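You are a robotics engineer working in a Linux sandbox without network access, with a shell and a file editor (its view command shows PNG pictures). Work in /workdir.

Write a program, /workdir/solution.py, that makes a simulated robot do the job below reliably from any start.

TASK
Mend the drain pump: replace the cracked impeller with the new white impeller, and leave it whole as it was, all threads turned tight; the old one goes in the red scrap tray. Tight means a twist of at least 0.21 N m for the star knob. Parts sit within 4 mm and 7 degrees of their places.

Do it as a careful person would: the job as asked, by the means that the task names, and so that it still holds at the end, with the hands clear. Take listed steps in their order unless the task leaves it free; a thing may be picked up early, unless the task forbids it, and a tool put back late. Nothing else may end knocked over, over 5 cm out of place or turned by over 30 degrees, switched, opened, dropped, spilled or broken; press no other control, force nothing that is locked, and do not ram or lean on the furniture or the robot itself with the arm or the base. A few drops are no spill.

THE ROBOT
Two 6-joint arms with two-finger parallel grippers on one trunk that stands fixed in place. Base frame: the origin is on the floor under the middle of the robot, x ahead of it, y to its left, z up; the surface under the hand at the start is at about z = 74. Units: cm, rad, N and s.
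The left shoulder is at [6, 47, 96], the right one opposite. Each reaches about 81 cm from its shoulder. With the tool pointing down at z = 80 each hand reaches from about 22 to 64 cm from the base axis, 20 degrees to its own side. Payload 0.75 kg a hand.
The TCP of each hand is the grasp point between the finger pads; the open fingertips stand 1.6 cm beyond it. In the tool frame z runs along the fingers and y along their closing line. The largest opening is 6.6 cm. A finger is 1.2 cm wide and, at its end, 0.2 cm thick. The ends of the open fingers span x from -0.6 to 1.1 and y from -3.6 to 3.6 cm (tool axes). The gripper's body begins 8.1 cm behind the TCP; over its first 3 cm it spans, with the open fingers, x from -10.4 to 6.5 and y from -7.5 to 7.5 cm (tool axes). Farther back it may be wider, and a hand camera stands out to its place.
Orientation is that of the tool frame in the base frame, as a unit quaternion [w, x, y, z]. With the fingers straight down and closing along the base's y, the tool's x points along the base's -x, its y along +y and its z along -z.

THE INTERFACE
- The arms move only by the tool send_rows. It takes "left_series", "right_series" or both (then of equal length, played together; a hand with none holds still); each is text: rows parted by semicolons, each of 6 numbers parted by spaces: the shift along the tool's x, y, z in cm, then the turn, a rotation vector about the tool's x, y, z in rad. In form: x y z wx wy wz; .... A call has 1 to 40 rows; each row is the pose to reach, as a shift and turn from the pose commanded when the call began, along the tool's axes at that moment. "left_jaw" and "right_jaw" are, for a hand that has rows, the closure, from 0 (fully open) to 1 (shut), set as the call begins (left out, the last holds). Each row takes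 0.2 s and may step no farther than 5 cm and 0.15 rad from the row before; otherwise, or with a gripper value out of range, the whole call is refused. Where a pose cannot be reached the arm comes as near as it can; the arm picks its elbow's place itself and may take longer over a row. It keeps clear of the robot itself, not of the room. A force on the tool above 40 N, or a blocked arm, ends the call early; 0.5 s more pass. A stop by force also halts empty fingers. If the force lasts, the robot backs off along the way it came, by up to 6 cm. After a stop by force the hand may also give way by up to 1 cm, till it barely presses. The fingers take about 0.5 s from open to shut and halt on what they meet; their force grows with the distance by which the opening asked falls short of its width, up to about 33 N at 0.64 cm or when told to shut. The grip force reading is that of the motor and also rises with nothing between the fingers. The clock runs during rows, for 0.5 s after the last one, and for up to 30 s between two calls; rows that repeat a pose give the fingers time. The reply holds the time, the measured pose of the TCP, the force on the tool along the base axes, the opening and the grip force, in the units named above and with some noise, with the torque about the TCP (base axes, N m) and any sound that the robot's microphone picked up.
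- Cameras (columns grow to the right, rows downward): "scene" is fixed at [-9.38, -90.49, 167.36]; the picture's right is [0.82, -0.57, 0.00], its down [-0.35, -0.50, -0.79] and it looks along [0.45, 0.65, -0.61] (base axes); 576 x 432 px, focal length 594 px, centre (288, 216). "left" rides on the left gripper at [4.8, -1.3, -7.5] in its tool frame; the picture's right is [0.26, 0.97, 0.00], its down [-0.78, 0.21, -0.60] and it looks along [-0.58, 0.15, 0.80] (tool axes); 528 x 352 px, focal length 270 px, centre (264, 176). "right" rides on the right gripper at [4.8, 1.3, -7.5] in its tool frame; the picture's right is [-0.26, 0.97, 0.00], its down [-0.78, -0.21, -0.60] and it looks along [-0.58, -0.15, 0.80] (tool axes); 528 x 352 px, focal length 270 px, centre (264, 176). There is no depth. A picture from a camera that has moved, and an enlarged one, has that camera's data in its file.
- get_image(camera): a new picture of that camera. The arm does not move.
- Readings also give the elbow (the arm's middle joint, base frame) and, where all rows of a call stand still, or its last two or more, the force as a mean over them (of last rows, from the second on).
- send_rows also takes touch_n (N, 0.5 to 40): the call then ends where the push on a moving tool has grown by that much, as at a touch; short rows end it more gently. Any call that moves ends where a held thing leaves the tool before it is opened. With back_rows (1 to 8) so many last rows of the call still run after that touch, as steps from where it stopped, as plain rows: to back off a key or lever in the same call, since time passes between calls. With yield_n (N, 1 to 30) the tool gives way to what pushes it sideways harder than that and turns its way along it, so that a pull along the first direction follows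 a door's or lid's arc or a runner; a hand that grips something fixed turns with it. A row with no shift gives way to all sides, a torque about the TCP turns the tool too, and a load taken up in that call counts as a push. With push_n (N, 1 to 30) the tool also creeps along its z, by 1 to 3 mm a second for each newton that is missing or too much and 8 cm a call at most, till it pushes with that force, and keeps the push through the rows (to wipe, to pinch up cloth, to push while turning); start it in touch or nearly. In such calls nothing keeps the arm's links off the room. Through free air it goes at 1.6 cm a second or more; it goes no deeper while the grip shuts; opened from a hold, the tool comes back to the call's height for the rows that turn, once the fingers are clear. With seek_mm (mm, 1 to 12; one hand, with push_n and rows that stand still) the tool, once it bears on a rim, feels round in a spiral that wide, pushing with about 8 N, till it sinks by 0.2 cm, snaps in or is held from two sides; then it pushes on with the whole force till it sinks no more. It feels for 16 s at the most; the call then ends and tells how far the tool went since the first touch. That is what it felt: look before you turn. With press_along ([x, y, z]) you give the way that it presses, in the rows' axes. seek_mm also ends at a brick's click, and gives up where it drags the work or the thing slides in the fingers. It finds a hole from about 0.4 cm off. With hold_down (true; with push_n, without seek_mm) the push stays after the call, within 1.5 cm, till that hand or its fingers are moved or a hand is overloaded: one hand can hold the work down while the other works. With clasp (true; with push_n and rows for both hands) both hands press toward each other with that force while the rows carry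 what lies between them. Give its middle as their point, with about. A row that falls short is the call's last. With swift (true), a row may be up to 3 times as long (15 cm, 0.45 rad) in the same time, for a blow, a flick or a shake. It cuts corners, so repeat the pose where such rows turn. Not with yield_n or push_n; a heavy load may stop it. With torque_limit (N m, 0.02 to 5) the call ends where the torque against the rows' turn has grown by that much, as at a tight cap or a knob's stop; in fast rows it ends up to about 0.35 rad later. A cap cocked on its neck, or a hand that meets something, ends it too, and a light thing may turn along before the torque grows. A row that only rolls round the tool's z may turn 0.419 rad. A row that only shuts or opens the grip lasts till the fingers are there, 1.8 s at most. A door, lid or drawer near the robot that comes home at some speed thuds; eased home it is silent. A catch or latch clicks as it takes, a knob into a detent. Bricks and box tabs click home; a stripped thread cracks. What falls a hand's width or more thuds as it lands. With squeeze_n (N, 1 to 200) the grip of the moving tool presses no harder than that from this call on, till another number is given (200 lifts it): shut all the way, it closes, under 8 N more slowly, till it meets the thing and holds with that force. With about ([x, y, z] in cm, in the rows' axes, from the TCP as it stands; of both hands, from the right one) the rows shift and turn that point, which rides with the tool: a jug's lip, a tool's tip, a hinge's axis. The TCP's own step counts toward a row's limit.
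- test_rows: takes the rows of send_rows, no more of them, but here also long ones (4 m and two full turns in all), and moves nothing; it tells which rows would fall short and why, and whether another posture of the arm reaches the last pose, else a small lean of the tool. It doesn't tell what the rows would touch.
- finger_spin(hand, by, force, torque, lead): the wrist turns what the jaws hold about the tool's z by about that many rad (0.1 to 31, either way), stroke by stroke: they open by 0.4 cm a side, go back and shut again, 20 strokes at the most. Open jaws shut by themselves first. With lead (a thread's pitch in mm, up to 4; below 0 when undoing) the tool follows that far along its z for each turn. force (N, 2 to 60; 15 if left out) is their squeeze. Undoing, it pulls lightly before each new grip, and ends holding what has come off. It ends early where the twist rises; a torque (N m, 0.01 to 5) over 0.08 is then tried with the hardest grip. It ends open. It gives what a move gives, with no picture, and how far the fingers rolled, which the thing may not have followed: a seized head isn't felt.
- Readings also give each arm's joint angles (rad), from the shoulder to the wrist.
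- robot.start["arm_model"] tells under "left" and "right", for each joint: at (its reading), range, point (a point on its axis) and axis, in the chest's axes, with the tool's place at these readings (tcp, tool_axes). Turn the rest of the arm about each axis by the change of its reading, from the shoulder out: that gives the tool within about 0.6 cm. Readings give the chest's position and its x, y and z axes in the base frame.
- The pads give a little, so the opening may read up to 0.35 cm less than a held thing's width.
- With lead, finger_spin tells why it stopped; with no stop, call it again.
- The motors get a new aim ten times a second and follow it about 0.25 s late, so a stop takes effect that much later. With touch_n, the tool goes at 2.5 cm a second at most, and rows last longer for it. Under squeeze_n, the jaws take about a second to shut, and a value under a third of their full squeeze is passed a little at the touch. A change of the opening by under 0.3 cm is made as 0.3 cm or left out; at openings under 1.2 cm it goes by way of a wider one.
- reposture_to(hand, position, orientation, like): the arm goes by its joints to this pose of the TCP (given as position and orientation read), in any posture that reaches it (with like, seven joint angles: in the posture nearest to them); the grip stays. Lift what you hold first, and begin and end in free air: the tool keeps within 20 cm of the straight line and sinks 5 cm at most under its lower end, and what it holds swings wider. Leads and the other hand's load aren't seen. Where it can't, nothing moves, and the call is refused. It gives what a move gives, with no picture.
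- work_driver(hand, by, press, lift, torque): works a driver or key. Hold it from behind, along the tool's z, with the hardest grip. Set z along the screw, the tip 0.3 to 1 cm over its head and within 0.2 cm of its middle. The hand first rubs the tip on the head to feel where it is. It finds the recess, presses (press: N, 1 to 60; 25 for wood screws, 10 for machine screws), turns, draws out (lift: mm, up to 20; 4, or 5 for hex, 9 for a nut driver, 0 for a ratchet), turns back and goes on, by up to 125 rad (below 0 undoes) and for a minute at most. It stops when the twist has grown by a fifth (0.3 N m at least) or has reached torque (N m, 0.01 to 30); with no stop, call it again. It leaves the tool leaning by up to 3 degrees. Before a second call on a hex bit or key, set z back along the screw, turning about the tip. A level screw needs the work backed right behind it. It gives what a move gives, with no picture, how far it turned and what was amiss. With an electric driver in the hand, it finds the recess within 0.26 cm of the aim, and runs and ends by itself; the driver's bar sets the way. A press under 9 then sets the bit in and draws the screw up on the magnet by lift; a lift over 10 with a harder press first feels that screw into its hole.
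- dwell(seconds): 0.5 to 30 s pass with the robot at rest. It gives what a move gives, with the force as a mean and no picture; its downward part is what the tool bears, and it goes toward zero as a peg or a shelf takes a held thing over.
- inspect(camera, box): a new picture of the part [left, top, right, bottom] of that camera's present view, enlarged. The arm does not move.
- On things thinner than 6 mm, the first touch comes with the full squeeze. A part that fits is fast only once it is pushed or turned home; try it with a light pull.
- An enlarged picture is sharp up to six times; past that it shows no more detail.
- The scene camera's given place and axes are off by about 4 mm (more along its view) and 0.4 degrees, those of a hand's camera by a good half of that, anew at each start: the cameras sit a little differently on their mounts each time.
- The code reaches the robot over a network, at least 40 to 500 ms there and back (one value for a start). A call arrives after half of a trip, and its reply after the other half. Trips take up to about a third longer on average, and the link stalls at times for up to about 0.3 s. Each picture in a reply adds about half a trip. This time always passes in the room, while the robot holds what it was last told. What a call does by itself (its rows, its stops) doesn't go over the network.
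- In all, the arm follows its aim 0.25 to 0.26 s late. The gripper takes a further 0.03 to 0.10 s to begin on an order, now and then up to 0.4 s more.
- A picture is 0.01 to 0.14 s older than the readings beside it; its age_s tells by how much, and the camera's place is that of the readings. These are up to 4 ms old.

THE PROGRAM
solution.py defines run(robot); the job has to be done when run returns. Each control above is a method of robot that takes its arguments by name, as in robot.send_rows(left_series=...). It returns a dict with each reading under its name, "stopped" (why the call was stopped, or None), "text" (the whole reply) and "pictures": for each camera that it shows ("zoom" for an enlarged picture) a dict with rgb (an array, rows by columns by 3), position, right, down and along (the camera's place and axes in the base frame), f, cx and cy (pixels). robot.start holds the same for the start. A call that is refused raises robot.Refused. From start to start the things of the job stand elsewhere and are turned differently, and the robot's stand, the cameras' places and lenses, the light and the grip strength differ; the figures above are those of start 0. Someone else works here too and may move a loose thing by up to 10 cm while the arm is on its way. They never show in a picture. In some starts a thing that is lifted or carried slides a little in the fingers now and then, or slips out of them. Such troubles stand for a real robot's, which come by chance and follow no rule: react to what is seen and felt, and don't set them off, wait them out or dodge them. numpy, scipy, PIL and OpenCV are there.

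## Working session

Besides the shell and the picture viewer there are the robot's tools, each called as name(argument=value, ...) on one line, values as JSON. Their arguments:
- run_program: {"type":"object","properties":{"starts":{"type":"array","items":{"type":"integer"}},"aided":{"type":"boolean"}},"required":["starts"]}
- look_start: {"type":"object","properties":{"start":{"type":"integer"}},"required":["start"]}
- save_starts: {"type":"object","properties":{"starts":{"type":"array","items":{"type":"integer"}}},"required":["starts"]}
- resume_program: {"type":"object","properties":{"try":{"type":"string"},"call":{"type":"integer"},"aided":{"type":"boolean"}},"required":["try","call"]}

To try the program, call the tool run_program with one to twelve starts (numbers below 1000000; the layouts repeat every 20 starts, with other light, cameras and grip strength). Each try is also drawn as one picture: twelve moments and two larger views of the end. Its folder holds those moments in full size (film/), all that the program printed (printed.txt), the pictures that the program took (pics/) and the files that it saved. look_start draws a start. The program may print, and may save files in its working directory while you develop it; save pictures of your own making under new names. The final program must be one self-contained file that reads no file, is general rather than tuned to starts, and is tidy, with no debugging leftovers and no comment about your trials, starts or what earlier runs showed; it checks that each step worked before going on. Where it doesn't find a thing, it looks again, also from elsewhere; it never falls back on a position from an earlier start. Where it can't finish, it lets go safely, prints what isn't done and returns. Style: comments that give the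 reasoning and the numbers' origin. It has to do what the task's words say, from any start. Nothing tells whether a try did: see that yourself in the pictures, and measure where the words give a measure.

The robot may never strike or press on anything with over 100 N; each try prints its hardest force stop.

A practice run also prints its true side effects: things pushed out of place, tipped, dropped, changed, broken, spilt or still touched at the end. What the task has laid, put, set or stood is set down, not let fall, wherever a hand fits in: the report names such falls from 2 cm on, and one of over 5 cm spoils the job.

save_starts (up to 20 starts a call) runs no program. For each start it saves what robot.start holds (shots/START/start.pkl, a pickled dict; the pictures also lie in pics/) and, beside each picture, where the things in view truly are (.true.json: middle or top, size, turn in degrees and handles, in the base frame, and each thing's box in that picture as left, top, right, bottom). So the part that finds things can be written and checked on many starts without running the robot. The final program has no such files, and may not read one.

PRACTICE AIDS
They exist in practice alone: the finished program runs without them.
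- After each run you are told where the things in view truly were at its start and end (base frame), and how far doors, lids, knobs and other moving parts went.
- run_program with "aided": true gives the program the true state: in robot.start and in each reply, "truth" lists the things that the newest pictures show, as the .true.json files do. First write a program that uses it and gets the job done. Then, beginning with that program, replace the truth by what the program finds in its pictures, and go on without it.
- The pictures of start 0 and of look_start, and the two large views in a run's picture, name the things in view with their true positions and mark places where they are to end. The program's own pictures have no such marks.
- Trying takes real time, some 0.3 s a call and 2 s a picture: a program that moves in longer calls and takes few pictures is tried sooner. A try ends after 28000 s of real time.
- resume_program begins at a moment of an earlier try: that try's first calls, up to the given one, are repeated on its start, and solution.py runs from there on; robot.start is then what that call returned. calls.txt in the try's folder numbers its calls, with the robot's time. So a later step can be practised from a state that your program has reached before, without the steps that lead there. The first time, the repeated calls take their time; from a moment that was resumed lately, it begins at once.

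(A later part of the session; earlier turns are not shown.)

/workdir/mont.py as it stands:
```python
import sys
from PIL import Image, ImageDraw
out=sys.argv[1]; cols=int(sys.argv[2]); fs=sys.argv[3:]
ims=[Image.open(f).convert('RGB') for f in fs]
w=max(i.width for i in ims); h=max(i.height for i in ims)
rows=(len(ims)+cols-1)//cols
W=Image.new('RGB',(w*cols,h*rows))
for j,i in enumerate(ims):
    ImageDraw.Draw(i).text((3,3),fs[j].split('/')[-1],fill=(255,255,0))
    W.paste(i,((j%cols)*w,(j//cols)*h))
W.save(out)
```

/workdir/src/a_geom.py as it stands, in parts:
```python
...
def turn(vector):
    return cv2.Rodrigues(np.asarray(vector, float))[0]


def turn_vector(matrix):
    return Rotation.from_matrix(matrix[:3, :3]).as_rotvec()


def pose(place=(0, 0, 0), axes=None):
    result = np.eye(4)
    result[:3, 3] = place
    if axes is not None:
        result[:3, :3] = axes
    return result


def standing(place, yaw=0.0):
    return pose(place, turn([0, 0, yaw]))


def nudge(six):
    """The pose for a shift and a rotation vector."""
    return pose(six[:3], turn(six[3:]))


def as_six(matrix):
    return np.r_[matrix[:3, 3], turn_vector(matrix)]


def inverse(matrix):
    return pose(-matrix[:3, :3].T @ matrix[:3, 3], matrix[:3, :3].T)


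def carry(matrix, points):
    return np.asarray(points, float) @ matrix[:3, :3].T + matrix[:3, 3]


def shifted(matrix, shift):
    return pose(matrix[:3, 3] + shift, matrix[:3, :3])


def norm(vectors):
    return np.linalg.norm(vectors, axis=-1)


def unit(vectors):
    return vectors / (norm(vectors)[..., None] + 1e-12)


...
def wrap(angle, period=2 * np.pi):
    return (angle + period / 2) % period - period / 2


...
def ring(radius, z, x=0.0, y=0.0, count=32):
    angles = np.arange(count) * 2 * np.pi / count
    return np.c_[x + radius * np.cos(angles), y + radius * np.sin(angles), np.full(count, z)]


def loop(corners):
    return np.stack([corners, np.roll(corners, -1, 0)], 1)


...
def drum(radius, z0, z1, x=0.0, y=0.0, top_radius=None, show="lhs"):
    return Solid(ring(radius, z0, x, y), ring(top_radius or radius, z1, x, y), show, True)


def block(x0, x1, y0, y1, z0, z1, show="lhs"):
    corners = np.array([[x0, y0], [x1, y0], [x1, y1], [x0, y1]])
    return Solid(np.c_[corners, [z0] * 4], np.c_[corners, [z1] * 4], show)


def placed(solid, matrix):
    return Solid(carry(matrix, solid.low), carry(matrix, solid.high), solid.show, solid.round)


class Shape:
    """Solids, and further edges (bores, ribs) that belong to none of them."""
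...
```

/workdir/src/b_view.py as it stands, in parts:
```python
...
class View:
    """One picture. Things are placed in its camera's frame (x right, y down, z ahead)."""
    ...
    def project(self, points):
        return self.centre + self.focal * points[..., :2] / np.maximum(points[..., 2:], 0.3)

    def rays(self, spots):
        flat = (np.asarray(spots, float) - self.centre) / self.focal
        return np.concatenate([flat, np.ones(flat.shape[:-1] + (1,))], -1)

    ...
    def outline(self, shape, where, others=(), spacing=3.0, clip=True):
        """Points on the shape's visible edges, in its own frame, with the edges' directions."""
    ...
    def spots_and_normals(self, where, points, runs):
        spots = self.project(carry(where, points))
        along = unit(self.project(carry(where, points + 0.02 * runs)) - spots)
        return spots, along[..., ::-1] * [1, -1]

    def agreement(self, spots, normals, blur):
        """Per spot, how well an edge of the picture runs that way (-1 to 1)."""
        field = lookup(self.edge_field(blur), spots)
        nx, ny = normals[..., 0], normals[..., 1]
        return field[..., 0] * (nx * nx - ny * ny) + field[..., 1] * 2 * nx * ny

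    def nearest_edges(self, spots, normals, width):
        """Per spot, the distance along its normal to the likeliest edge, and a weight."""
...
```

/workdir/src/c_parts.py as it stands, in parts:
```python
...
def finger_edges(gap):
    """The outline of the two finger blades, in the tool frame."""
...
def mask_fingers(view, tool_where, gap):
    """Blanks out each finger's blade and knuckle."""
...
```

View /workdir/m0.png

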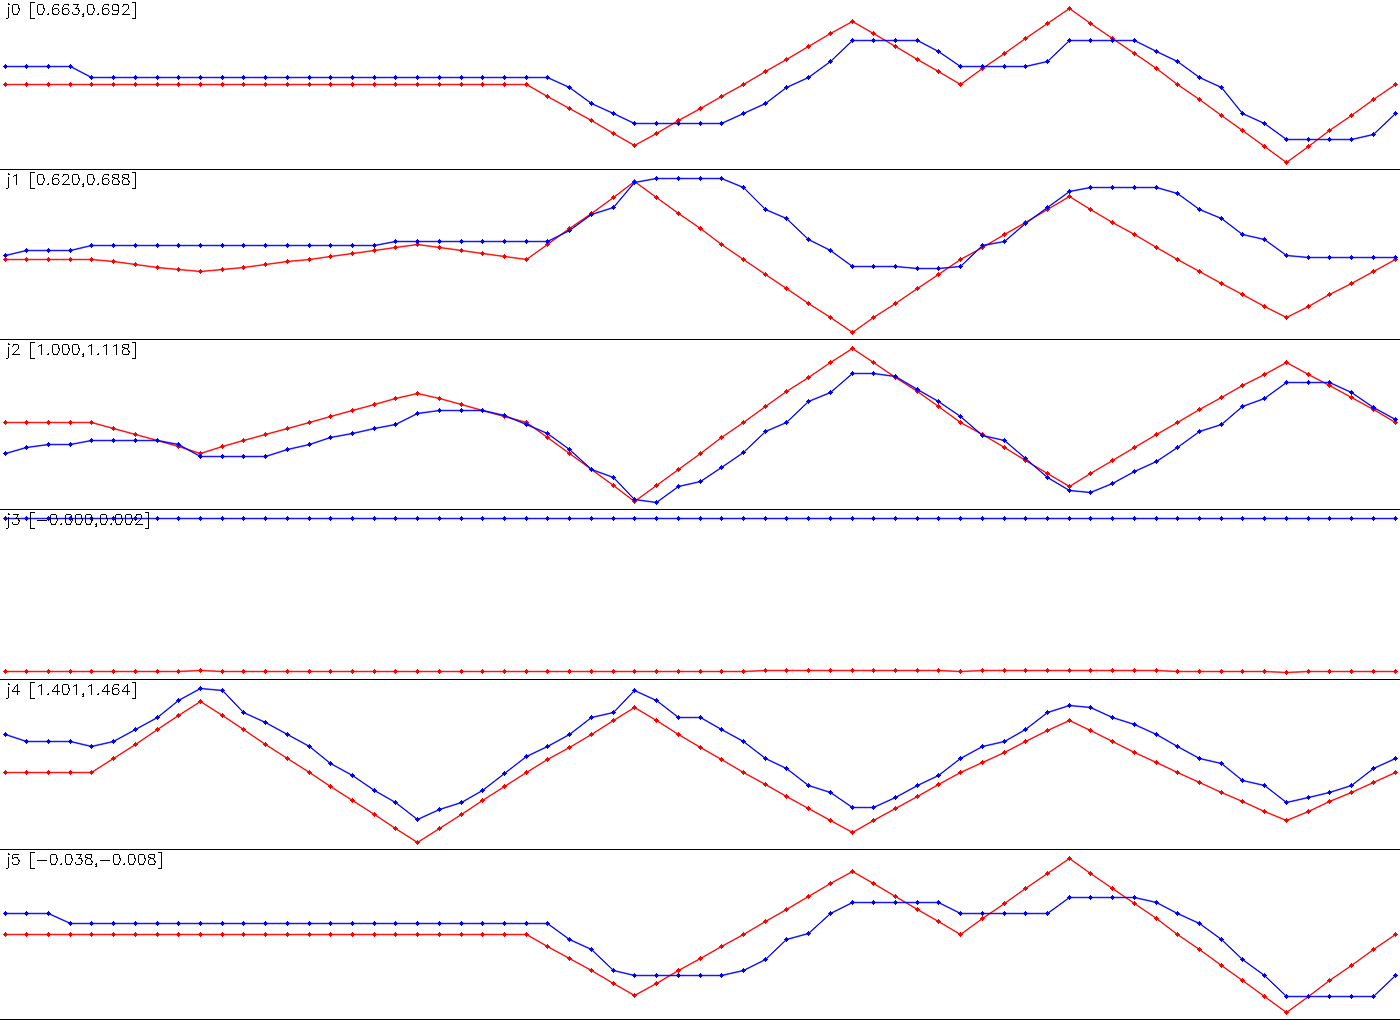

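```bash
cd /workdir; cat >> src/c_parts.py <<'E'


# The pump's frame lies on the table under the shaft, x away from the outlet, y along the
# studs. Each loose part's frame lies in the middle of its underside.
STUD_Y, STUD_TOP = 5.7, 7.0
FLANGE_Z, EAR_Z = 5.3, 5.95
KNOB_HEAD, KNOB_TOP = 3.87, 5.08
KNOB_PLACES = [np.array([0, side * STUD_Y, EAR_Z]) for side in (-1, 1)]


def star(z):
    """The knob's outline: six lobes, one of them on its x axis."""
    angles = np.radians([0, 7, 13, 21, 30, 39, 47, 53])
    radii = np.tile([1.58, 1.56, 1.40, 1.25, 1.21, 1.25, 1.40, 1.56], 6)
    angles = (angles + np.arange(6)[:, None] * np.pi / 3).ravel()
    return np.c_[radii * np.cos(angles), radii * np.sin(angles), np.full(48, z)]


MOTOR = Shape([block(-5.78, 5.78, -7.48, 7.48, 0, 0.58, "h"),
               block(-2.17, 5.0, -3.23, 3.23, 0.6, 3.7, "ls"),
               block(-4.55, -2.17, -2.1, 2.1, 0.9, 3.75, "h"),
               drum(3.7, 4.47, FLANGE_Z),
               block(-0.9, 0.9, -6.7, 6.7, 4.47, FLANGE_Z)])
HOUSING = Shape([drum(3.41, 0, 3.38), drum(3.41, 3.38, 3.9, top_radius=3.11, show="hs"),
                 drum(1.4, 3.9, 6.6), block(-0.98, 0.98, -6.7, 6.7, 0.05, 0.62),
                 placed(drum(1.0, 3.0, 6.22), pose([0, 0, 1.98], turn([0, -np.pi / 2, 0])))],
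                [loop(ring(1.06, 6.6))])
KNOB = Shape([drum(0.88, 0, 1.8), drum(0.88, 1.8, KNOB_HEAD, show="s"),
              drum(1.3, KNOB_HEAD + 0.02, KNOB_TOP - 0.02, show="")],
             [loop(star(KNOB_HEAD)), loop(star(KNOB_TOP))])
E
cat > src/d_hand.py <<'E'


# ---------------------------------------------------------------------------
# A hand: where it truly is, and how to get it to a pose in spite of friction.
# ---------------------------------------------------------------------------

DOWN = np.diag([-1.0, 1.0, -1.0])       # fingers down, closing along the base's y
JOINTS = [0, 1, 3, 4, 5, 6]             # the third of the seven readings is always 0
OPEN = 6.6
# A joint stops this far short of its command (rad) when it rises, and when it falls.
LAG_RISING = np.array([0.0035, 0.004, 0.013, 0.001, -0.001, 0.005])
LAG_FALLING = np.array([-0.0035, -0.018, -0.005, -0.004, -0.007, -0.005])
# What is learnt from pictures, with its spread before the first: six joint offsets, a shift
# of the base, the camera's seat, and the part of the joint offsets that passes with a move.
OFFSETS, SHIFT, SEAT, PASSING = slice(0, 6), slice(6, 9), slice(9, 15), slice(15, 21)
PASSING_SPREAD = 0.0009
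FIRST_SPREAD = np.r_[0.03, 0.02, 0.02, 0.05, 0.05, 0.06, [0.6] * 3,
                     0.06, 0.04, 0.08, [0.004] * 3, [PASSING_SPREAD] * 6]


class Hand:
    def __init__(self, robot, side):
        self.robot, self.side = robot, side
        model, chest = robot.start["arm_model"][side], robot.start["chest position"]
        self.zero = np.array(model["at"])[JOINTS]
        self.limits = np.array(model["range"])[JOINTS]
        self.pivots = np.array(model["point"])[JOINTS] + chest
        self.axes = unit(np.array(model["axis"])[JOINTS])
        self.rest = pose(np.add(model["tcp"], chest),
                         Rotation.from_matrix(np.array(model["tool_axes"]).T).as_matrix())
        self.shoulder = self.pivots[1]
        self.errors, self.doubt = np.zeros(21), np.diag(FIRST_SPREAD ** 2)
        self.joints = self.zero
        self.read(robot.start)
        self.aim = self.forward(self.joints)
        self.bias = np.zeros(6)
        self.seat = inverse(View(robot.start["pictures"][side]).given) @ self.aim

    # -- kinematics

    def chain(self, joints):
        """The tool's pose for these joint angles, and its Jacobian in the base's axes."""
        moved, axes, pivots = np.eye(4), [], []
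        for axis, pivot, angle in zip(self.axes, self.pivots, joints - self.zero):
            axes.append(moved[:3, :3] @ axis)
            pivots.append(carry(moved, pivot))
            rotation = turn(axis * angle)
            moved = moved @ pose(pivot - rotation @ pivot, rotation)
        tool = moved @ self.rest
        return tool, np.c_[np.cross(axes, tool[:3, 3] - pivots), axes].T

    def forward(self, joints):
        return self.chain(joints)[0]

    def tool(self, errors=None):
        """Where the tool truly is, as far as the pictures have told."""
        errors = self.errors if errors is None else errors
        return shifted(self.forward(self.joints + errors[OFFSETS] + errors[PASSING]), errors[SHIFT])

    def tool_in_camera(self, errors=None):
        return self.seat @ nudge((self.errors if errors is None else errors)[SEAT])

    def camera(self, errors=None):
        return self.tool(errors) @ inverse(self.tool_in_camera(errors))

    def joints_for(self, goal):
        """The readings at which the tool truly has this pose, elbow up."""
        offsets = self.errors[OFFSETS] + self.errors[PASSING]
        goal, joints = shifted(goal, -self.errors[SHIFT]), self.joints + offsets
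        for _ in range(60):
            tool, jacobian = self.chain(joints)
            miss = np.r_[goal[:3, 3] - tool[:3, 3], turn_vector(goal[:3, :3] @ tool[:3, :3].T)]
            step = np.linalg.solve(jacobian, miss)
            joints = joints + step * min(1, 0.3 / (np.abs(step).max() + 1e-9))
            joints[2] = max(joints[2], 0.3)     # the elbow is straight at 0.2
            if np.abs(step).max() < 1e-5:
                break
        return joints - offsets

    def bearing(self, place):
        return np.arctan2(*(place - self.shoulder)[1::-1])

    def lean_needed(self, place):
        """The least lean at which the tool reaches this place. The wrist is 20 cm behind the
        TCP; of the 60.6 cm to the wrist 59.9 are used, which keeps the elbow off its dead point."""
        offset = place - self.shoulder - self.errors[SHIFT]
        leans = np.arange(0, 1.2, 0.005)
        stretch = np.hypot(norm(offset[:2]) - 20 * np.sin(leans), offset[2] + 20 * np.cos(leans))
        return leans[np.argmax(stretch <= max(59.9, stretch.min()))]

    def pointing(self, place, yaw=None, lean=0.0):
        """A tool pose with the fingers down, leaning away from the shoulder by `lean` or as
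        much more as it takes. Without a yaw they close across the line to the shoulder."""
        place = np.asarray(place, float)
        bearing = self.bearing(place)
        lean = max(lean, self.lean_needed(place))
        tip = turn(lean * np.array([np.sin(bearing), -np.cos(bearing), 0]))
        return pose(place, tip @ turn([0, 0, bearing if yaw is None else yaw]) @ DOWN)

    # -- readings and pictures

    def read(self, reply):
        joints = np.array(reply[self.side + "_joint angles"])[JOINTS]
        keep = np.ones(21)
        keep[PASSING] = np.exp(-np.minimum(np.abs(joints - self.joints) / 0.02, 2))
        self.errors = self.errors * keep
        self.doubt = self.doubt * np.outer(keep, keep) + np.diag((1 - keep ** 2) * PASSING_SPREAD ** 2)
        self.joints, self.reply = joints, reply
        self.gap = reply[self.side + "_finger_gap"]
        self.force = np.array(reply[self.side + "_force"])

    def look(self, box=None):
        if box is None:
            view = View(self.robot.get_image(camera=self.side)["pictures"][self.side])
        else:
            reply = self.robot.inspect(camera=self.side, box=[float(edge) for edge in box])
            view = View(reply["pictures"]["zoom"])
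        mask_fingers(view, self.tool_in_camera(), self.gap)
        return view

    def expect(self, thing):
        """Where a thing at this pose should appear, and how that hangs on the errors."""
        where = inverse(self.camera()) @ thing
        slopes = [as_six(inverse(where) @ inverse(self.camera(self.errors + step)) @ thing)
                  for step in np.eye(21) * 1e-5]
        return where, np.array(slopes).T / 1e-5

    def learn_from(self, view, shape, thing, others=(), start=None, widths=(4, 2.5, 1.5, 1, 1),
                   least=0.4):
        """One Kalman step on a thing whose pose is known. The shapes are right to about
        0.2 mm and 0.1 degrees, so no picture counts for more than that."""
        where, slopes = self.expect(thing)
        spread = slopes @ self.doubt @ slopes.T + np.diag([0.02] * 3 + [0.002] * 3) ** 2
        fit = view.fit(shape, where if start is None else start, spread, others, widths, where)
        if fit.share >= least:
            gain = self.doubt @ slopes.T
            self.errors = self.errors + gain @ np.linalg.solve(spread, as_six(inverse(where) @ fit.where))
            weight = np.linalg.solve(np.eye(6) + fit.information @ spread, fit.information)
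            self.doubt = self.doubt - gain @ weight @ gain.T
        return fit

    # -- moving

    def send(self, aims, jaw=None, **options):
        """Plays a list of commanded poses."""
        rows = [as_six(inverse(self.aim) @ aim) for aim in aims]
        options[self.side + "_series"] = ";".join(" ".join(f"{x:.5f}" for x in row) for row in rows)
        if jaw is not None:
            options[self.side + "_jaw"] = float(np.clip(1 - jaw / OPEN, 0, 1))
        self.read(self.robot.send_rows(**options))
        self.aim = aims[-1]
        if self.reply["stopped"]:
            self.forget_aim()
        return self.reply["stopped"]

    def forget_aim(self):
        """After a call that moved the command by itself, it is taken to lie at the readings."""
        self.aim, self.bias = self.forward(self.joints), np.zeros(6)

    def path_to(self, aim, speed):
        """Commanded poses on a straight line, `speed` cm a row at most, easing in and out."""
        whole = as_six(inverse(self.aim) @ aim)
        count = int(np.ceil(1.5 * max(norm(whole[:3]) / speed, norm(whole[3:]) / 0.145, 0.01)))
        shares = np.arange(1, count + 1) / count
        return [self.aim @ nudge(whole * share ** 2 * (3 - 2 * share)) for share in shares]

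    def move(self, goal, jaw=None, speed=4.5, rest=2, **options):
        """One straight move. Each joint is sent past its goal by its lag, and what is left
        over goes into its bias for the next move."""
        joints = self.joints_for(goal)
        side = np.clip((joints - self.joints) / 0.0012, -1, 1)
        lag = (LAG_RISING + LAG_FALLING) / 2 + side * (LAG_RISING - LAG_FALLING) / 2 * 0.9
        aim = self.forward(joints + lag + self.bias)
        aims = self.path_to(aim, speed) + [aim] * rest
        for first in range(0, len(aims), 40):
            if self.send(aims[first:first + 40], jaw, **options):
                return self.reply["stopped"]
        self.bias = np.clip(self.bias + 0.8 * (joints - self.joints), -0.06, 0.06)
        return None

    def settle(self, goal, within=0.08, tries=5, **options):
        """Moves until the tool is within so many cm (and a tenth as many rad) of the goal."""
        for _ in range(tries):
            stopped = self.move(goal, **options)
            miss = as_six(inverse(self.tool()) @ goal)
            if stopped or (norm(miss[:3]) < within and norm(miss[3:]) < within / 10):
                return stopped
        return None

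    def jaws(self, opening, rows=3, **options):
        self.send([self.aim] * rows, opening, **options)
        return self.gap
E
cat > devtail.py <<'E'

# ---- dev helpers
import pickle
np.set_printoptions(precision=3,suppress=True,linewidth=160)
LOGF=open('log.txt','w'); PICS=[]
def log(*a): print(*a,file=LOGF,flush=True)
def shiftsearch(v,sh,where,R=40,blur=2.0,step=1.5):
    P,T=v.outline(sh,where,spacing=5,clip=False); sp,n=v.spots_and_normals(where,P,T)
    g=np.arange(-R,R+.1,step); G=np.stack(np.meshgrid(g,g),-1).reshape(-1,2)
    sc=np.concatenate([v.agreement(sp[None]+G[i:i+500,None],n[None],blur).sum(1) for i in range(0,len(G),500)])
    d=G[np.argmax(sc)]; c=sp.mean(0)
    a,b=unit(v.rays(c)),unit(v.rays(c+d))
    return pose(axes=turn(np.cross(a,b)))@where
def overlay(v,items,S=1):
    im=cv2.resize((255*(v.rgb/255.)**0.7).astype(np.uint8),None,fx=S,fy=S,interpolation=cv2.INTER_CUBIC)
    for k,(sh,w) in enumerate(items):
        P,T=v.outline(sh,w,[it for j,it in enumerate(items) if j!=k],spacing=4)
        if not len(P): continue
        sp,n=v.spots_and_normals(w,P,T); d,s=v.nearest_edges(sp,n,1)
        for u,dd,ss in zip(sp,d,s):
            col=(0,255,0) if abs(dd)<1.2 and ss>0.3 else (255,0,0)
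            cv2.circle(im,tuple(np.round((u*S-0.5)*16).astype(int)),10,col,-1,cv2.LINE_AA,4)
    return im
NS=[0]
def snap(name,v,items=()):
    NS[0]+=1; cv2.imwrite('d%03d_%s.png'%(NS[0],name),overlay(v,items)[...,::-1])
class Spy:
    def __init__(s,r): s._r=r; s.start=r.start; s.Refused=r.Refused; s.n=0; s.truth={}
    def __getattr__(s,k):
        f=getattr(s._r,k)
        def g(**a):
            s.n+=1; r=f(**a)
            if 'truth' in r: s.truth=r['truth']
            std=('time','left_','right_','chest','right joints','left joints')
            extra=[l for l in r['text'].split('\n') if not l.startswith(std) and l!='taken' and 'of its own' not in l]
            if extra: log('   #%d'%s.n,k,{x:y for x,y in a.items() if 'series' not in x},'|'.join(extra))
            return r
        return g
def st(H,name,P=None):
    T=H.tool(); p=T[:3,3]-(0 if P is None else P[:3,3]); 
    log('#%d'%H.robot.n,name,'t',H.reply['time'],'p',np.round(p,2),'tilt',np.round(np.degrees(T[:2,2]),1),'q',H.joints,'gap',H.gap,'gf',H.reply[H.side+'_gripper_force'],'F',H.force,'M',H.reply[H.side+'_moment'])
def tr(robot,*names):
    for t in robot.truth:
        if any(n in t['name'] for n in names): log('      truth',t['name'],t.get('centre'),'yaw',t['yaw'],'tilt',t.get('tilt'),t.get('foot_top_z'),t['size'])
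def seat(H):
    v=View(H.robot.start['pictures'][H.side]); fe=finger_edges(H.gap)
    f=v.fit(fe,shiftsearch(v,fe,H.seat,R=20),[.2,.2,.3,.003,.003,.003],prior=H.seat,widths=(8,5,3,2,1,1)); H.seat=f.where; log('seat',f.share)
def sceneshot(robot,name,c,s=9):
    v=View(robot.start['pictures']['scene']); w=carry(inverse(v.given),c); u=v.project(w); h=max(36,s*v.focal/w[2])
    u=np.clip(u,[h*4/3,h],[576-h*4/3,432-h])
    v=View(robot.inspect(camera='scene',box=[float(u[0]-h*4/3),float(u[1]-h),float(u[0]+h*4/3),float(u[1]+h)])['pictures']['zoom']); snap(name,v); return v
E
cat > exp1.py <<'E'
def run(robot):
    robot=Spy(robot); H=Hand(robot,'right'); seat(H)
    T={t['name']:t for t in robot.start['truth']}
    c=np.array(T['pump motor']['centre']); c[2]=74; P=pose(c)
    PUMP=MOTOR+HOUSING.at(pose([0,0,FLANGE_Z]))
    for k in KNOB_PLACES: PUMP=PUMP+KNOB.at(standing(k,0.655))
    for i,(d,yaw,lean) in enumerate([([-9,-3,22],0.5,0.1),([-5,-6,19],1.5,0.0),([-5,0,19],-0.4,0.1),([-9,-8,17],0.7,0.5)]):
        H.move(H.pointing(c+d,yaw,lean)); v=H.look(); w,_=H.expect(P)
        f=H.learn_from(v,PUMP,P,start=shiftsearch(v,PUMP,w,R=45 if i==0 else 10,blur=2.5,step=2),widths=(6,6,4,3,2,1.5,1))
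        log(f.share,H.errors[:15])
    for k in (0,1):
        K=c+KNOB_PLACES[k]; head=K+[0,0,(KNOB_HEAD+KNOB_TOP)/2]
        b=H.bearing(K); yaw=b+wrap(0.655-b,np.pi/3)
        lean=H.lean_needed(head+[0,0,2.5]); log('lean',lean)
        G=H.pointing(head,yaw,lean)@pose([-0.1,0,-0.7])
        H.move(H.pointing(head+[0,0,6],yaw),jaw=4.8); v=H.look(); f=H.learn_from(v,PUMP,P); log(f.share,H.errors[:15])
        for back in (3,1,0):
            for it in range(4):
                H.move(G@pose([0,0,-back])); log('  miss',as_six(inverse(G@pose([0,0,-back]))@H.tool()))
                if norm(as_six(inverse(G@pose([0,0,-back]))@H.tool())[:3])<0.08: break
            v=H.look(); f=H.learn_from(v,PUMP,P); log(f.share,H.errors[:15],as_six(inverse(G@pose([0,0,-back]))@H.tool()))
        snap('at',v,[(PUMP,f.where)]); st(H,'at',P)
        H.jaws(0,rows=5,squeeze_n=15); st(H,'shut',P); snap('shut',H.look()); sceneshot(robot,'shut',K+[0,0,4],6)
        for it in range(5):
            H.read(robot.finger_spin(hand='right',by=-12.0,lead=-1.5,force=20)); st(H,'spin',P); H.forget_aim()
            v=H.look(); tr(robot,'knob'); snap('spin',v)
            if H.gap<3.3: break
        H.move(shifted(H.tool(),[0,0,2.5]),speed=1); st(H,'lift',P); v=H.look(); snap('lift',v); tr(robot,'knob'); sceneshot(robot,'lift',K+[0,0,4],6)
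        if H.gap>3.3: break
        H.move(H.pointing(H.tool()[:3,3]+[-3,-3,4],yaw,lean)); 
        break
E
cat > mk.sh <<'E'
#!/bin/bash
# mk.sh experiment.py : builds a development solution.py
cd /workdir; cat src/[a-e]_*.py devtail.py "$@" > solution.py; python3 -m py_compile solution.py
E
chmod +x mk.sh; ./mk.sh exp1.py
```

```text
(no output)
```

run_program(starts=[7], aided=true)

```text
start 7: the program ran to its end; ended at 392 s after 37 calls; force stops 0; side effects: none; picture: runs/006_start7/film.png
truly, at the start (base frame, cm): pump motor middle [49.0, -9.0, 77.5], turned -90.0 degrees; pump housing middle [47.6, -9.0, 82.6], turned -90.0 degrees; white impeller middle [53.0, -30.9, 75.8], turned -91.0 degrees; star knob middle [49.0, -3.3, 82.5], turned -90.0 degrees; star knob middle [49.0, -14.7, 82.5], turned -90.0 degrees; scrap top [53.0, 16.0, 74.4], turned -90.0 degrees; red scrap tray middle [53.0, 16.0, 75.2], turned -90.0 degrees
truly, at the end (base frame, cm): pump motor middle [49.1, -9.0, 77.5], turned -91.0 degrees; lint guard middle [49.2, -9.1, 80.7], turned -91.0 degrees; pump housing middle [47.7, -8.9, 82.6], turned -91.0 degrees; white impeller middle [53.0, -30.9, 75.8], turned -91.0 degrees; star knob middle [49.2, -3.3, 82.5], turned -91.0 degrees; star knob middle [49.0, -14.7, 83.1], turned 65.0 degrees; scrap top [53.0, 16.0, 74.4], turned -90.0 degrees; spares board middle [52.9, -34.4, 75.1], turned -91.0 degrees; drain pump leaflet middle [77.7, -2.1, 87.3], turned -96.0 degrees; red scrap tray middle [53.0, 16.0, 75.2], turned -90.0 degrees
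```

```bash
cd /workdir; cat runs/006_start7/log.txt; python3 mont.py m0.png 3 $(ls runs/006_start7/d0*.png | sed -n '1,4p;8p;10p')
```

```text
seat 0.9673684844185586
0.866219866235117 [-0.001 -0.     0.     0.02  -0.007 -0.063  0.083 -0.136 -0.029  0.     0.001 -0.     0.    -0.     0.   ]
0.8671541409497291 [-0.003 -0.    -0.001  0.021 -0.009 -0.065  0.01  -0.17  -0.036 -0.018 -0.003 -0.001 -0.    -0.002  0.   ]
0.8512859565093853 [-0.005 -0.002 -0.001  0.021 -0.009 -0.068 -0.048 -0.136 -0.088  0.003  0.    -0.    -0.    -0.002  0.   ]
0.843291202030474 [-0.007  0.003  0.005  0.023 -0.019 -0.07  -0.144 -0.122  0.272  0.003  0.002  0.009 -0.001 -0.002  0.   ]
lean 0.0
0.8567961367439707 [-0.005  0.003  0.005  0.023 -0.02  -0.068 -0.083 -0.199  0.305  0.01  -0.001  0.012 -0.001 -0.002  0.   ]
  miss [-0.031 -0.097  0.042  0.003  0.     0.004]
  miss [ 0.033 -0.038  0.159  0.     0.002 -0.   ]
  miss [ 0.03  -0.038 -0.046  0.     0.004 -0.   ]
0.8441015260729479 [-0.005  0.002  0.006  0.023 -0.02  -0.068 -0.028 -0.209  0.262  0.012 -0.001  0.013 -0.001 -0.002  0.   ] [-0.007 -0.023 -0.101 -0.     0.003 -0.001]
  miss [ 0.025  0.016 -0.061 -0.002 -0.005 -0.   ]
0.8325395038873044 [-0.005  0.002  0.006  0.023 -0.02  -0.068 -0.029 -0.222  0.263  0.013 -0.001  0.014 -0.001 -0.002  0.   ] [ 0.032  0.001 -0.042 -0.002 -0.005 -0.001]
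  miss [ 0.062 -0.056  0.179  0.001  0.005 -0.002]
  miss [-0.068  0.078  0.15  -0.006 -0.001  0.006]
  miss [ 0.236 -0.091  0.126  0.003  0.012  0.003]
  miss [-0.186 -0.095 -0.017  0.003 -0.007 -0.006]
0.8346257216235454 [-0.004  0.     0.007  0.023 -0.02  -0.068 -0.012 -0.204  0.236  0.012 -0.     0.011 -0.001 -0.002  0.   ] [-0.214 -0.088 -0.085  0.003 -0.009 -0.006]
#21 at t 35.9 p [ 0.3  -5.58 11.21] tilt [0.5 0.2] q [ 0.651  0.775  1.07  -0.026  1.302  0.054] gap 4.79 gf 0.0 F [ 1.9  0.7 -2.3] M [-0.03, 0.02, 0.01]
#22 shut t 39.7 p [ 0.45 -5.39 11.57] tilt [0.8 0.6] q [ 0.651  0.773  1.061 -0.023  1.304  0.051] gap 2.88 gf 16.1 F [ 3.5  1.7 -0.9] M [-0.06, 0.15, 0.01]
   #25 finger_spin {'hand': 'right', 'by': -12.0, 'lead': -1.5, 'force': 20} fingers rolled: -4.765|strokes: 4
#25 spin t 109.3 p [ 0.41 -5.72 10.82] tilt [2.3 0.3] q [ 0.654  0.757  1.117 -0.044  1.243 -2.991] gap 6.55 gf 0.1 F [1.6 0.7 0.8] M [-0.02, 0.02, 0.02]
      truth star knob [49.1, -3.0, 82.5] yaw -90.0 tilt 0 [80.0, 85.1] [3.2, 3.1, 5.1]
      truth star knob [49.2, -14.4, 82.6] yaw -175.0 tilt 0 [80.1, 85.2] [3.2, 3.1, 5.1]
   #27 finger_spin {'hand': 'right', 'by': -12.0, 'lead': -1.5, 'force': 20} fingers rolled: -5.952|strokes: 4
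#27 spin t 186.2 p [ 0.52 -5.44 10.9 ] tilt [ 2.8 -0.1] q [ 0.661  0.764  1.101 -0.056  1.25  -3.03 ] gap 6.58 gf 0.0 F [ 1.4  0.6 -0.1] M [0.02, 0.07, 0.01]
      truth star knob [49.1, -3.0, 82.5] yaw -89.0 tilt 0 [80.0, 85.1] [3.2, 3.1, 5.1]
      truth star knob [49.2, -14.4, 82.7] yaw 163.0 tilt 0 [80.2, 85.3] [3.2, 3.1, 5.1]
   #29 finger_spin {'hand': 'right', 'by': -12.0, 'lead': -1.5, 'force': 20} fingers rolled: -9.076|strokes: 4
#29 spin t 257.0 p [ 0.21 -5.43 12.  ] tilt [ 2.3 -0.1] q [ 0.663  0.747  1.094 -0.051  1.281 -2.695] gap 6.61 gf 0.1 F [ 0.5 -0.4  0. ] M [0.02, 0.0, 0.04]
      truth star knob [49.1, -3.1, 82.5] yaw -90.0 tilt 0 [80.0, 85.1] [3.2, 3.1, 5.1]
      truth star knob [49.1, -14.5, 82.9] yaw -46.0 tilt 0 [80.3, 85.4] [3.2, 3.1, 5.1]
   #31 finger_spin {'hand': 'right', 'by': -12.0, 'lead': -1.5, 'force': 20} fingers rolled: -5.236|strokes: 5
#31 spin t 321.3 p [-0.15 -5.62 12.04] tilt [ 1.2 -0.4] q [ 0.661  0.745  1.096 -0.042  1.299 -2.66 ] gap 4.48 gf 0.0 F [-0.4  0.   0.8] M [0.03, 0.02, 0.01]
      truth star knob [49.1, -3.2, 82.5] yaw -91.0 tilt 0 [80.0, 85.1] [3.2, 3.1, 5.1]
      truth star knob [49.0, -14.6, 82.9] yaw -114.0 tilt 0 [80.4, 85.5] [3.2, 3.1, 5.1]
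   #33 finger_spin {'hand': 'right', 'by': -12.0, 'lead': -1.5, 'force': 20} fingers rolled: -9.425|strokes: 4
#33 spin t 387.1 p [ 0.1 -5.6 12.2] tilt [1.2 0.7] q [ 0.653  0.742  1.096 -0.026  1.29  -2.653] gap 6.58 gf 0.0 F [ 0.1  0.3 -0.8] M [0.04, 0.02, 0.01]
      truth star knob [49.2, -3.3, 82.5] yaw -91.0 tilt 0 [80.0, 85.1] [3.2, 3.1, 5.1]
      truth star knob [49.0, -14.7, 83.1] yaw 65.0 tilt 0 [80.5, 85.6] [3.2, 3.1, 5.1]
#35 lift t 390.3 p [-0.01 -5.68 14.55] tilt [1.1 0.6] q [ 0.653  0.716  1.063 -0.026  1.353 -2.653] gap 6.58 gf 0.0 F [-0.1  0.6 -2.1] M [0.05, -0.07, -0.01]
      truth star knob [49.2, -3.3, 82.5] yaw -91.0 tilt 0 [80.0, 85.1] [3.2, 3.1, 5.1]
      truth star knob [49.0, -14.7, 83.1] yaw 65.0 tilt 0 [80.5, 85.6] [3.2, 3.1, 5.1]
```

View /workdir/m0.png

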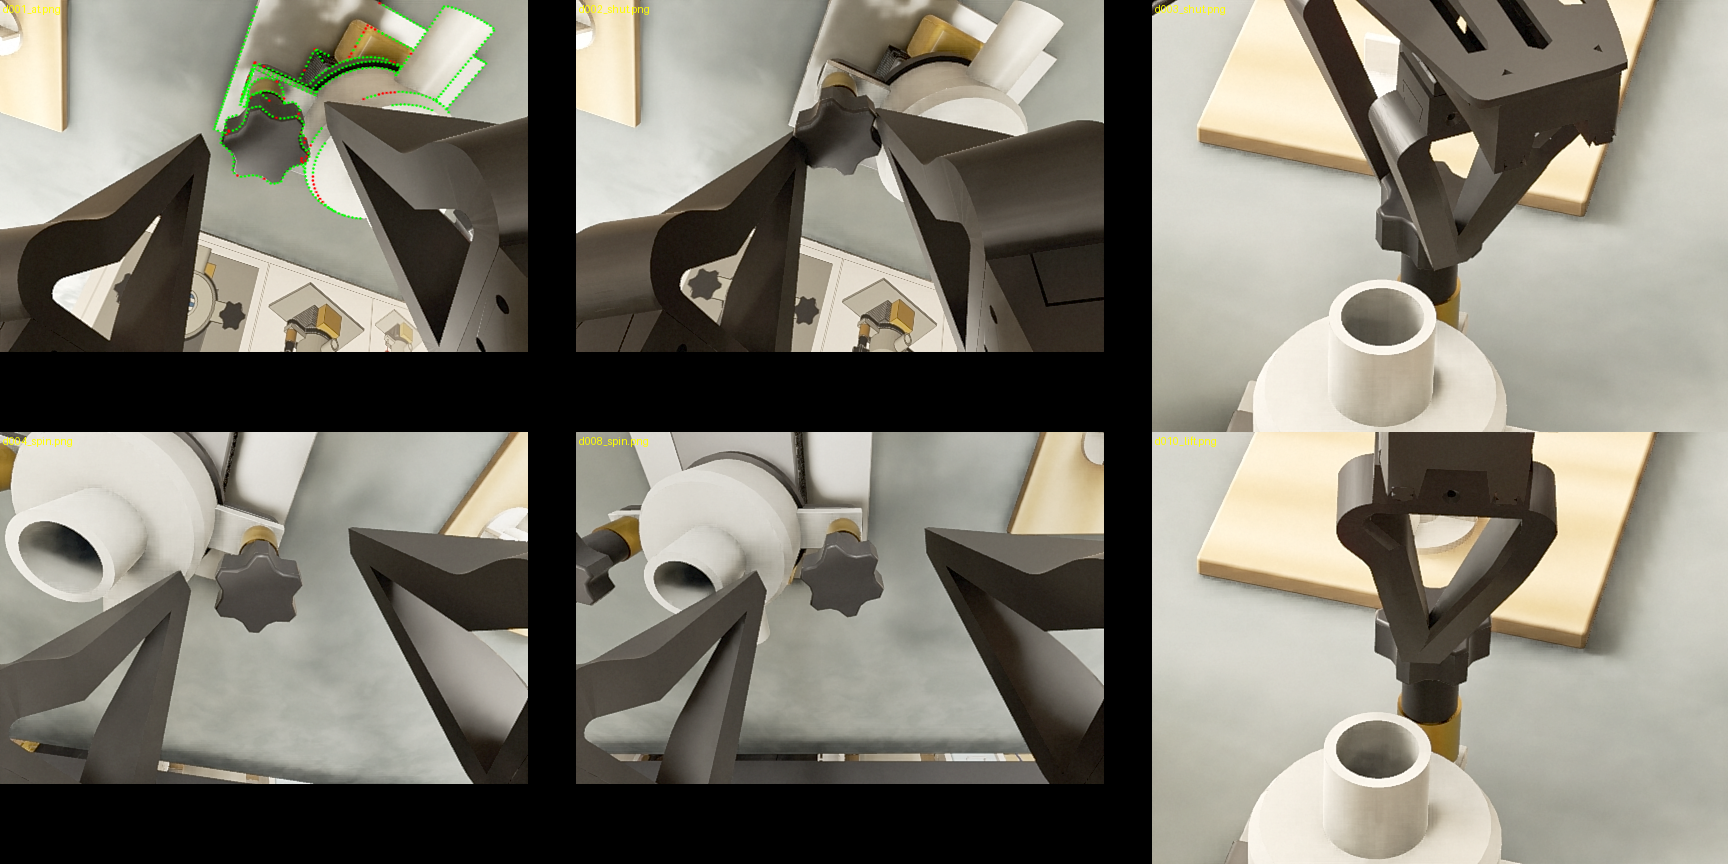

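```bash
cd /workdir; cat > exp1.py <<'E'
PUMP=MOTOR+HOUSING.at(pose([0,0,FLANGE_Z]))
JL=[]
_mv=Hand.move
def mv(H,goal,*a,**k):
    q0=H.joints.copy(); g=H.joints_for(goal); r=_mv(H,goal,*a,**k)
    e=H.errors; H.errors=e*0; c=H.joints_for(H.aim); H.errors=e
    JL.append((H.robot.n,q0,g,c,H.joints.copy())); pickle.dump(JL,open('jl.pkl','wb')); return r
Hand.move=mv
def calib(robot):
    H=Hand(robot,'right'); seat(H)
    T={t['name']:t for t in robot.start['truth']}
    c=np.array(T['pump motor']['centre']); c[2]=74; P=pose(c)
    ALL=PUMP
    for k in KNOB_PLACES: ALL=ALL+KNOB.at(standing(k,0.655))
    for i,(d,yaw,lean) in enumerate([([-9,-3,22],0.5,0.1),([-5,-6,19],1.5,0.0),([-5,0,19],-0.4,0.1),([-9,-8,17],0.7,0.5)]):
        H.move(H.pointing(c+d,yaw,lean)); v=H.look(); w,_=H.expect(P)
        f=H.learn_from(v,ALL,P,start=shiftsearch(v,ALL,w,R=45 if i==0 else 10,blur=2.5,step=2),widths=(6,6,4,3,2,1.5,1))
    log(f.share,H.errors[:15])
    return H,P,ALL
def roll(H,angle,jaw,wait,**o):
    n=int(np.ceil(abs(angle)/0.4)); a0=H.aim
    rows=[[0,0,0,0,0,0]]*wait+[[0,0,0,0,0,angle*(i+1)/n] for i in range(n)]
    r=H.robot.send_rows(right_series=';'.join(' '.join('%.5f'%x for x in r) for r in rows),right_jaw=1-jaw/6.6,**o); H.read(r); H.aim=a0@nudge(np.array(rows[-1],float))
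    if r['stopped']: H.forget_aim()
def run(robot):
    robot=Spy(robot); H,P,ALL=calib(robot); c=P[:3,3]
    for k in (1,):
        K=c+KNOB_PLACES[k]; head=K+[0,0,(KNOB_HEAD+KNOB_TOP)/2]
        b=H.bearing(K); yaw=b+wrap(0.655+np.pi/6-b,np.pi/3)
        lean=H.lean_needed(head+[0,0,2.0]); log('lean',lean)
        G=H.pointing(head,yaw,lean)@pose([0,0,-0.7])
        H.move(H.pointing(head+[0,0,6],yaw),jaw=4.4); v=H.look(); f=H.learn_from(v,ALL,P)
        for back in (3,1,0):
            H.settle(G@pose([0,0,-back]),rest=4)
            v=H.look(); f=H.learn_from(v,ALL,P); log(f.share,as_six(inverse(G@pose([0,0,-back]))@H.tool()))
        snap('at',v,[(ALL,f.where)]); st(H,'at',P)
        roll(H,2.618+0.0,4.4,0) if False else None
        roll(H,2*np.pi/3,4.4,0); st(H,'back',P)
        for it in range(16):
            roll(H,-4*np.pi/3,0,6,squeeze_n=20 if it==0 else 10); st(H,'stroke',P)
            v=H.look(); tr(robot,'knob','motor'); 
            if it%4==0: snap('spin',v)
            if it>=7:
                z0=H.tool()[2,3]; a=H.aim; H.send([shifted(a,[0,0,0.4*i]) for i in (1,2,3,3)]); st(H,'pull',P); v=H.look(); tr(robot,'knob','motor')
                if H.tool()[2,3]>z0+0.6: break
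                H.send([a,a])
            roll(H,4*np.pi/3,4.2,3); st(H,'back',P)
            G=shifted(G,[0,0,0.067]); H.settle(G@pose(axes=turn([0,0,2*np.pi/3])),within=0.12,tries=3,rest=4)
        H.move(H.pointing(H.tool()[:3,3]+[0,0,1.5],yaw),speed=1); st(H,'lift',P); v=H.look(); snap('lift',v); tr(robot,'knob'); sceneshot(robot,'lift',K+[0,0,4],6)
E
./mk.sh exp1.py
```

```text
(no output)
```

run_program(starts=[14,19], aided=true)

```text
start 14: the program ran to its end; ended at 199 s after 104 calls; force stops 0; side effects: dp knob0 is still touched; picture: runs/007_start14/film.png
truly, at the start (base frame, cm): pump motor middle [49.0, -9.0, 77.5], turned -90.0 degrees; pump housing middle [47.6, -9.0, 82.6], turned -90.0 degrees; white impeller middle [53.0, -30.5, 75.8], turned -90.0 degrees; star knob middle [49.0, -3.3, 82.5], turned -90.0 degrees; star knob middle [49.0, -14.7, 82.5], turned -90.0 degrees; scrap top [51.4, 20.8, 74.4], turned -78.0 degrees; red scrap tray middle [51.4, 20.8, 75.2], turned -78.0 degrees; spares board middle [53.0, -34.0, 75.1], turned -90.0 degrees
truly, at the end (base frame, cm): pump motor middle [46.6, -8.5, 77.9], turned -110.0 degrees; pump housing middle [45.1, -8.2, 83.0], turned -110.0 degrees; white impeller middle [53.0, -30.5, 75.8], turned -90.0 degrees; star knob middle [48.4, -3.4, 83.8], turned -59.0 degrees; star knob middle [44.6, -14.1, 82.6], turned -110.0 degrees; scrap top [51.4, 20.8, 74.4], turned -78.0 degrees; red scrap tray middle [51.4, 20.8, 75.2], turned -78.0 degrees; drain pump leaflet middle [77.9, -19.4, 87.3], turned -83.0 degrees; spares board middle [53.0, -34.0, 75.1], turned -90.0 degrees

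start 19: the program ran to its end; ended at 168 s after 89 calls; force stops 0; side effects: dp knob0 is still touched; picture: runs/007_start19/film.png
truly, at the start (base frame, cm): pump motor middle [49.0, -14.0, 77.5], turned -90.0 degrees; pump housing middle [47.6, -14.0, 82.6], turned -90.0 degrees; white impeller middle [53.0, -35.5, 75.8], turned -90.0 degrees; star knob middle [49.0, -8.3, 82.5], turned -90.0 degrees; star knob middle [49.0, -19.7, 82.5], turned -90.0 degrees; scrap top [53.0, 11.0, 74.4], turned -90.0 degrees; red scrap tray middle [53.0, 11.0, 75.2], turned -90.0 degrees; spares board middle [53.0, -39.0, 75.1], turned -90.0 degrees
truly, at the end (base frame, cm): pump motor middle [48.5, -13.5, 77.5], turned -90.0 degrees; lint guard middle [48.6, -13.5, 80.7], turned -90.0 degrees; pump housing middle [47.1, -13.5, 82.6], turned -90.0 degrees; white impeller middle [53.0, -35.5, 75.8], turned -90.0 degrees; star knob middle [48.5, -8.5, 85.6], turned 25.0 degrees; star knob middle [48.5, -19.2, 82.5], turned -90.0 degrees; cracked impeller middle [48.5, -13.5, 80.6], turned -90.0 degrees; scrap top [53.0, 11.0, 74.4], turned -90.0 degrees; red scrap tray middle [53.0, 11.0, 75.2], turned -90.0 degrees; drain pump leaflet middle [78.9, -15.4, 87.3], turned -87.0 degrees; spares board middle [53.0, -39.0, 75.1], turned -90.0 degrees
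```

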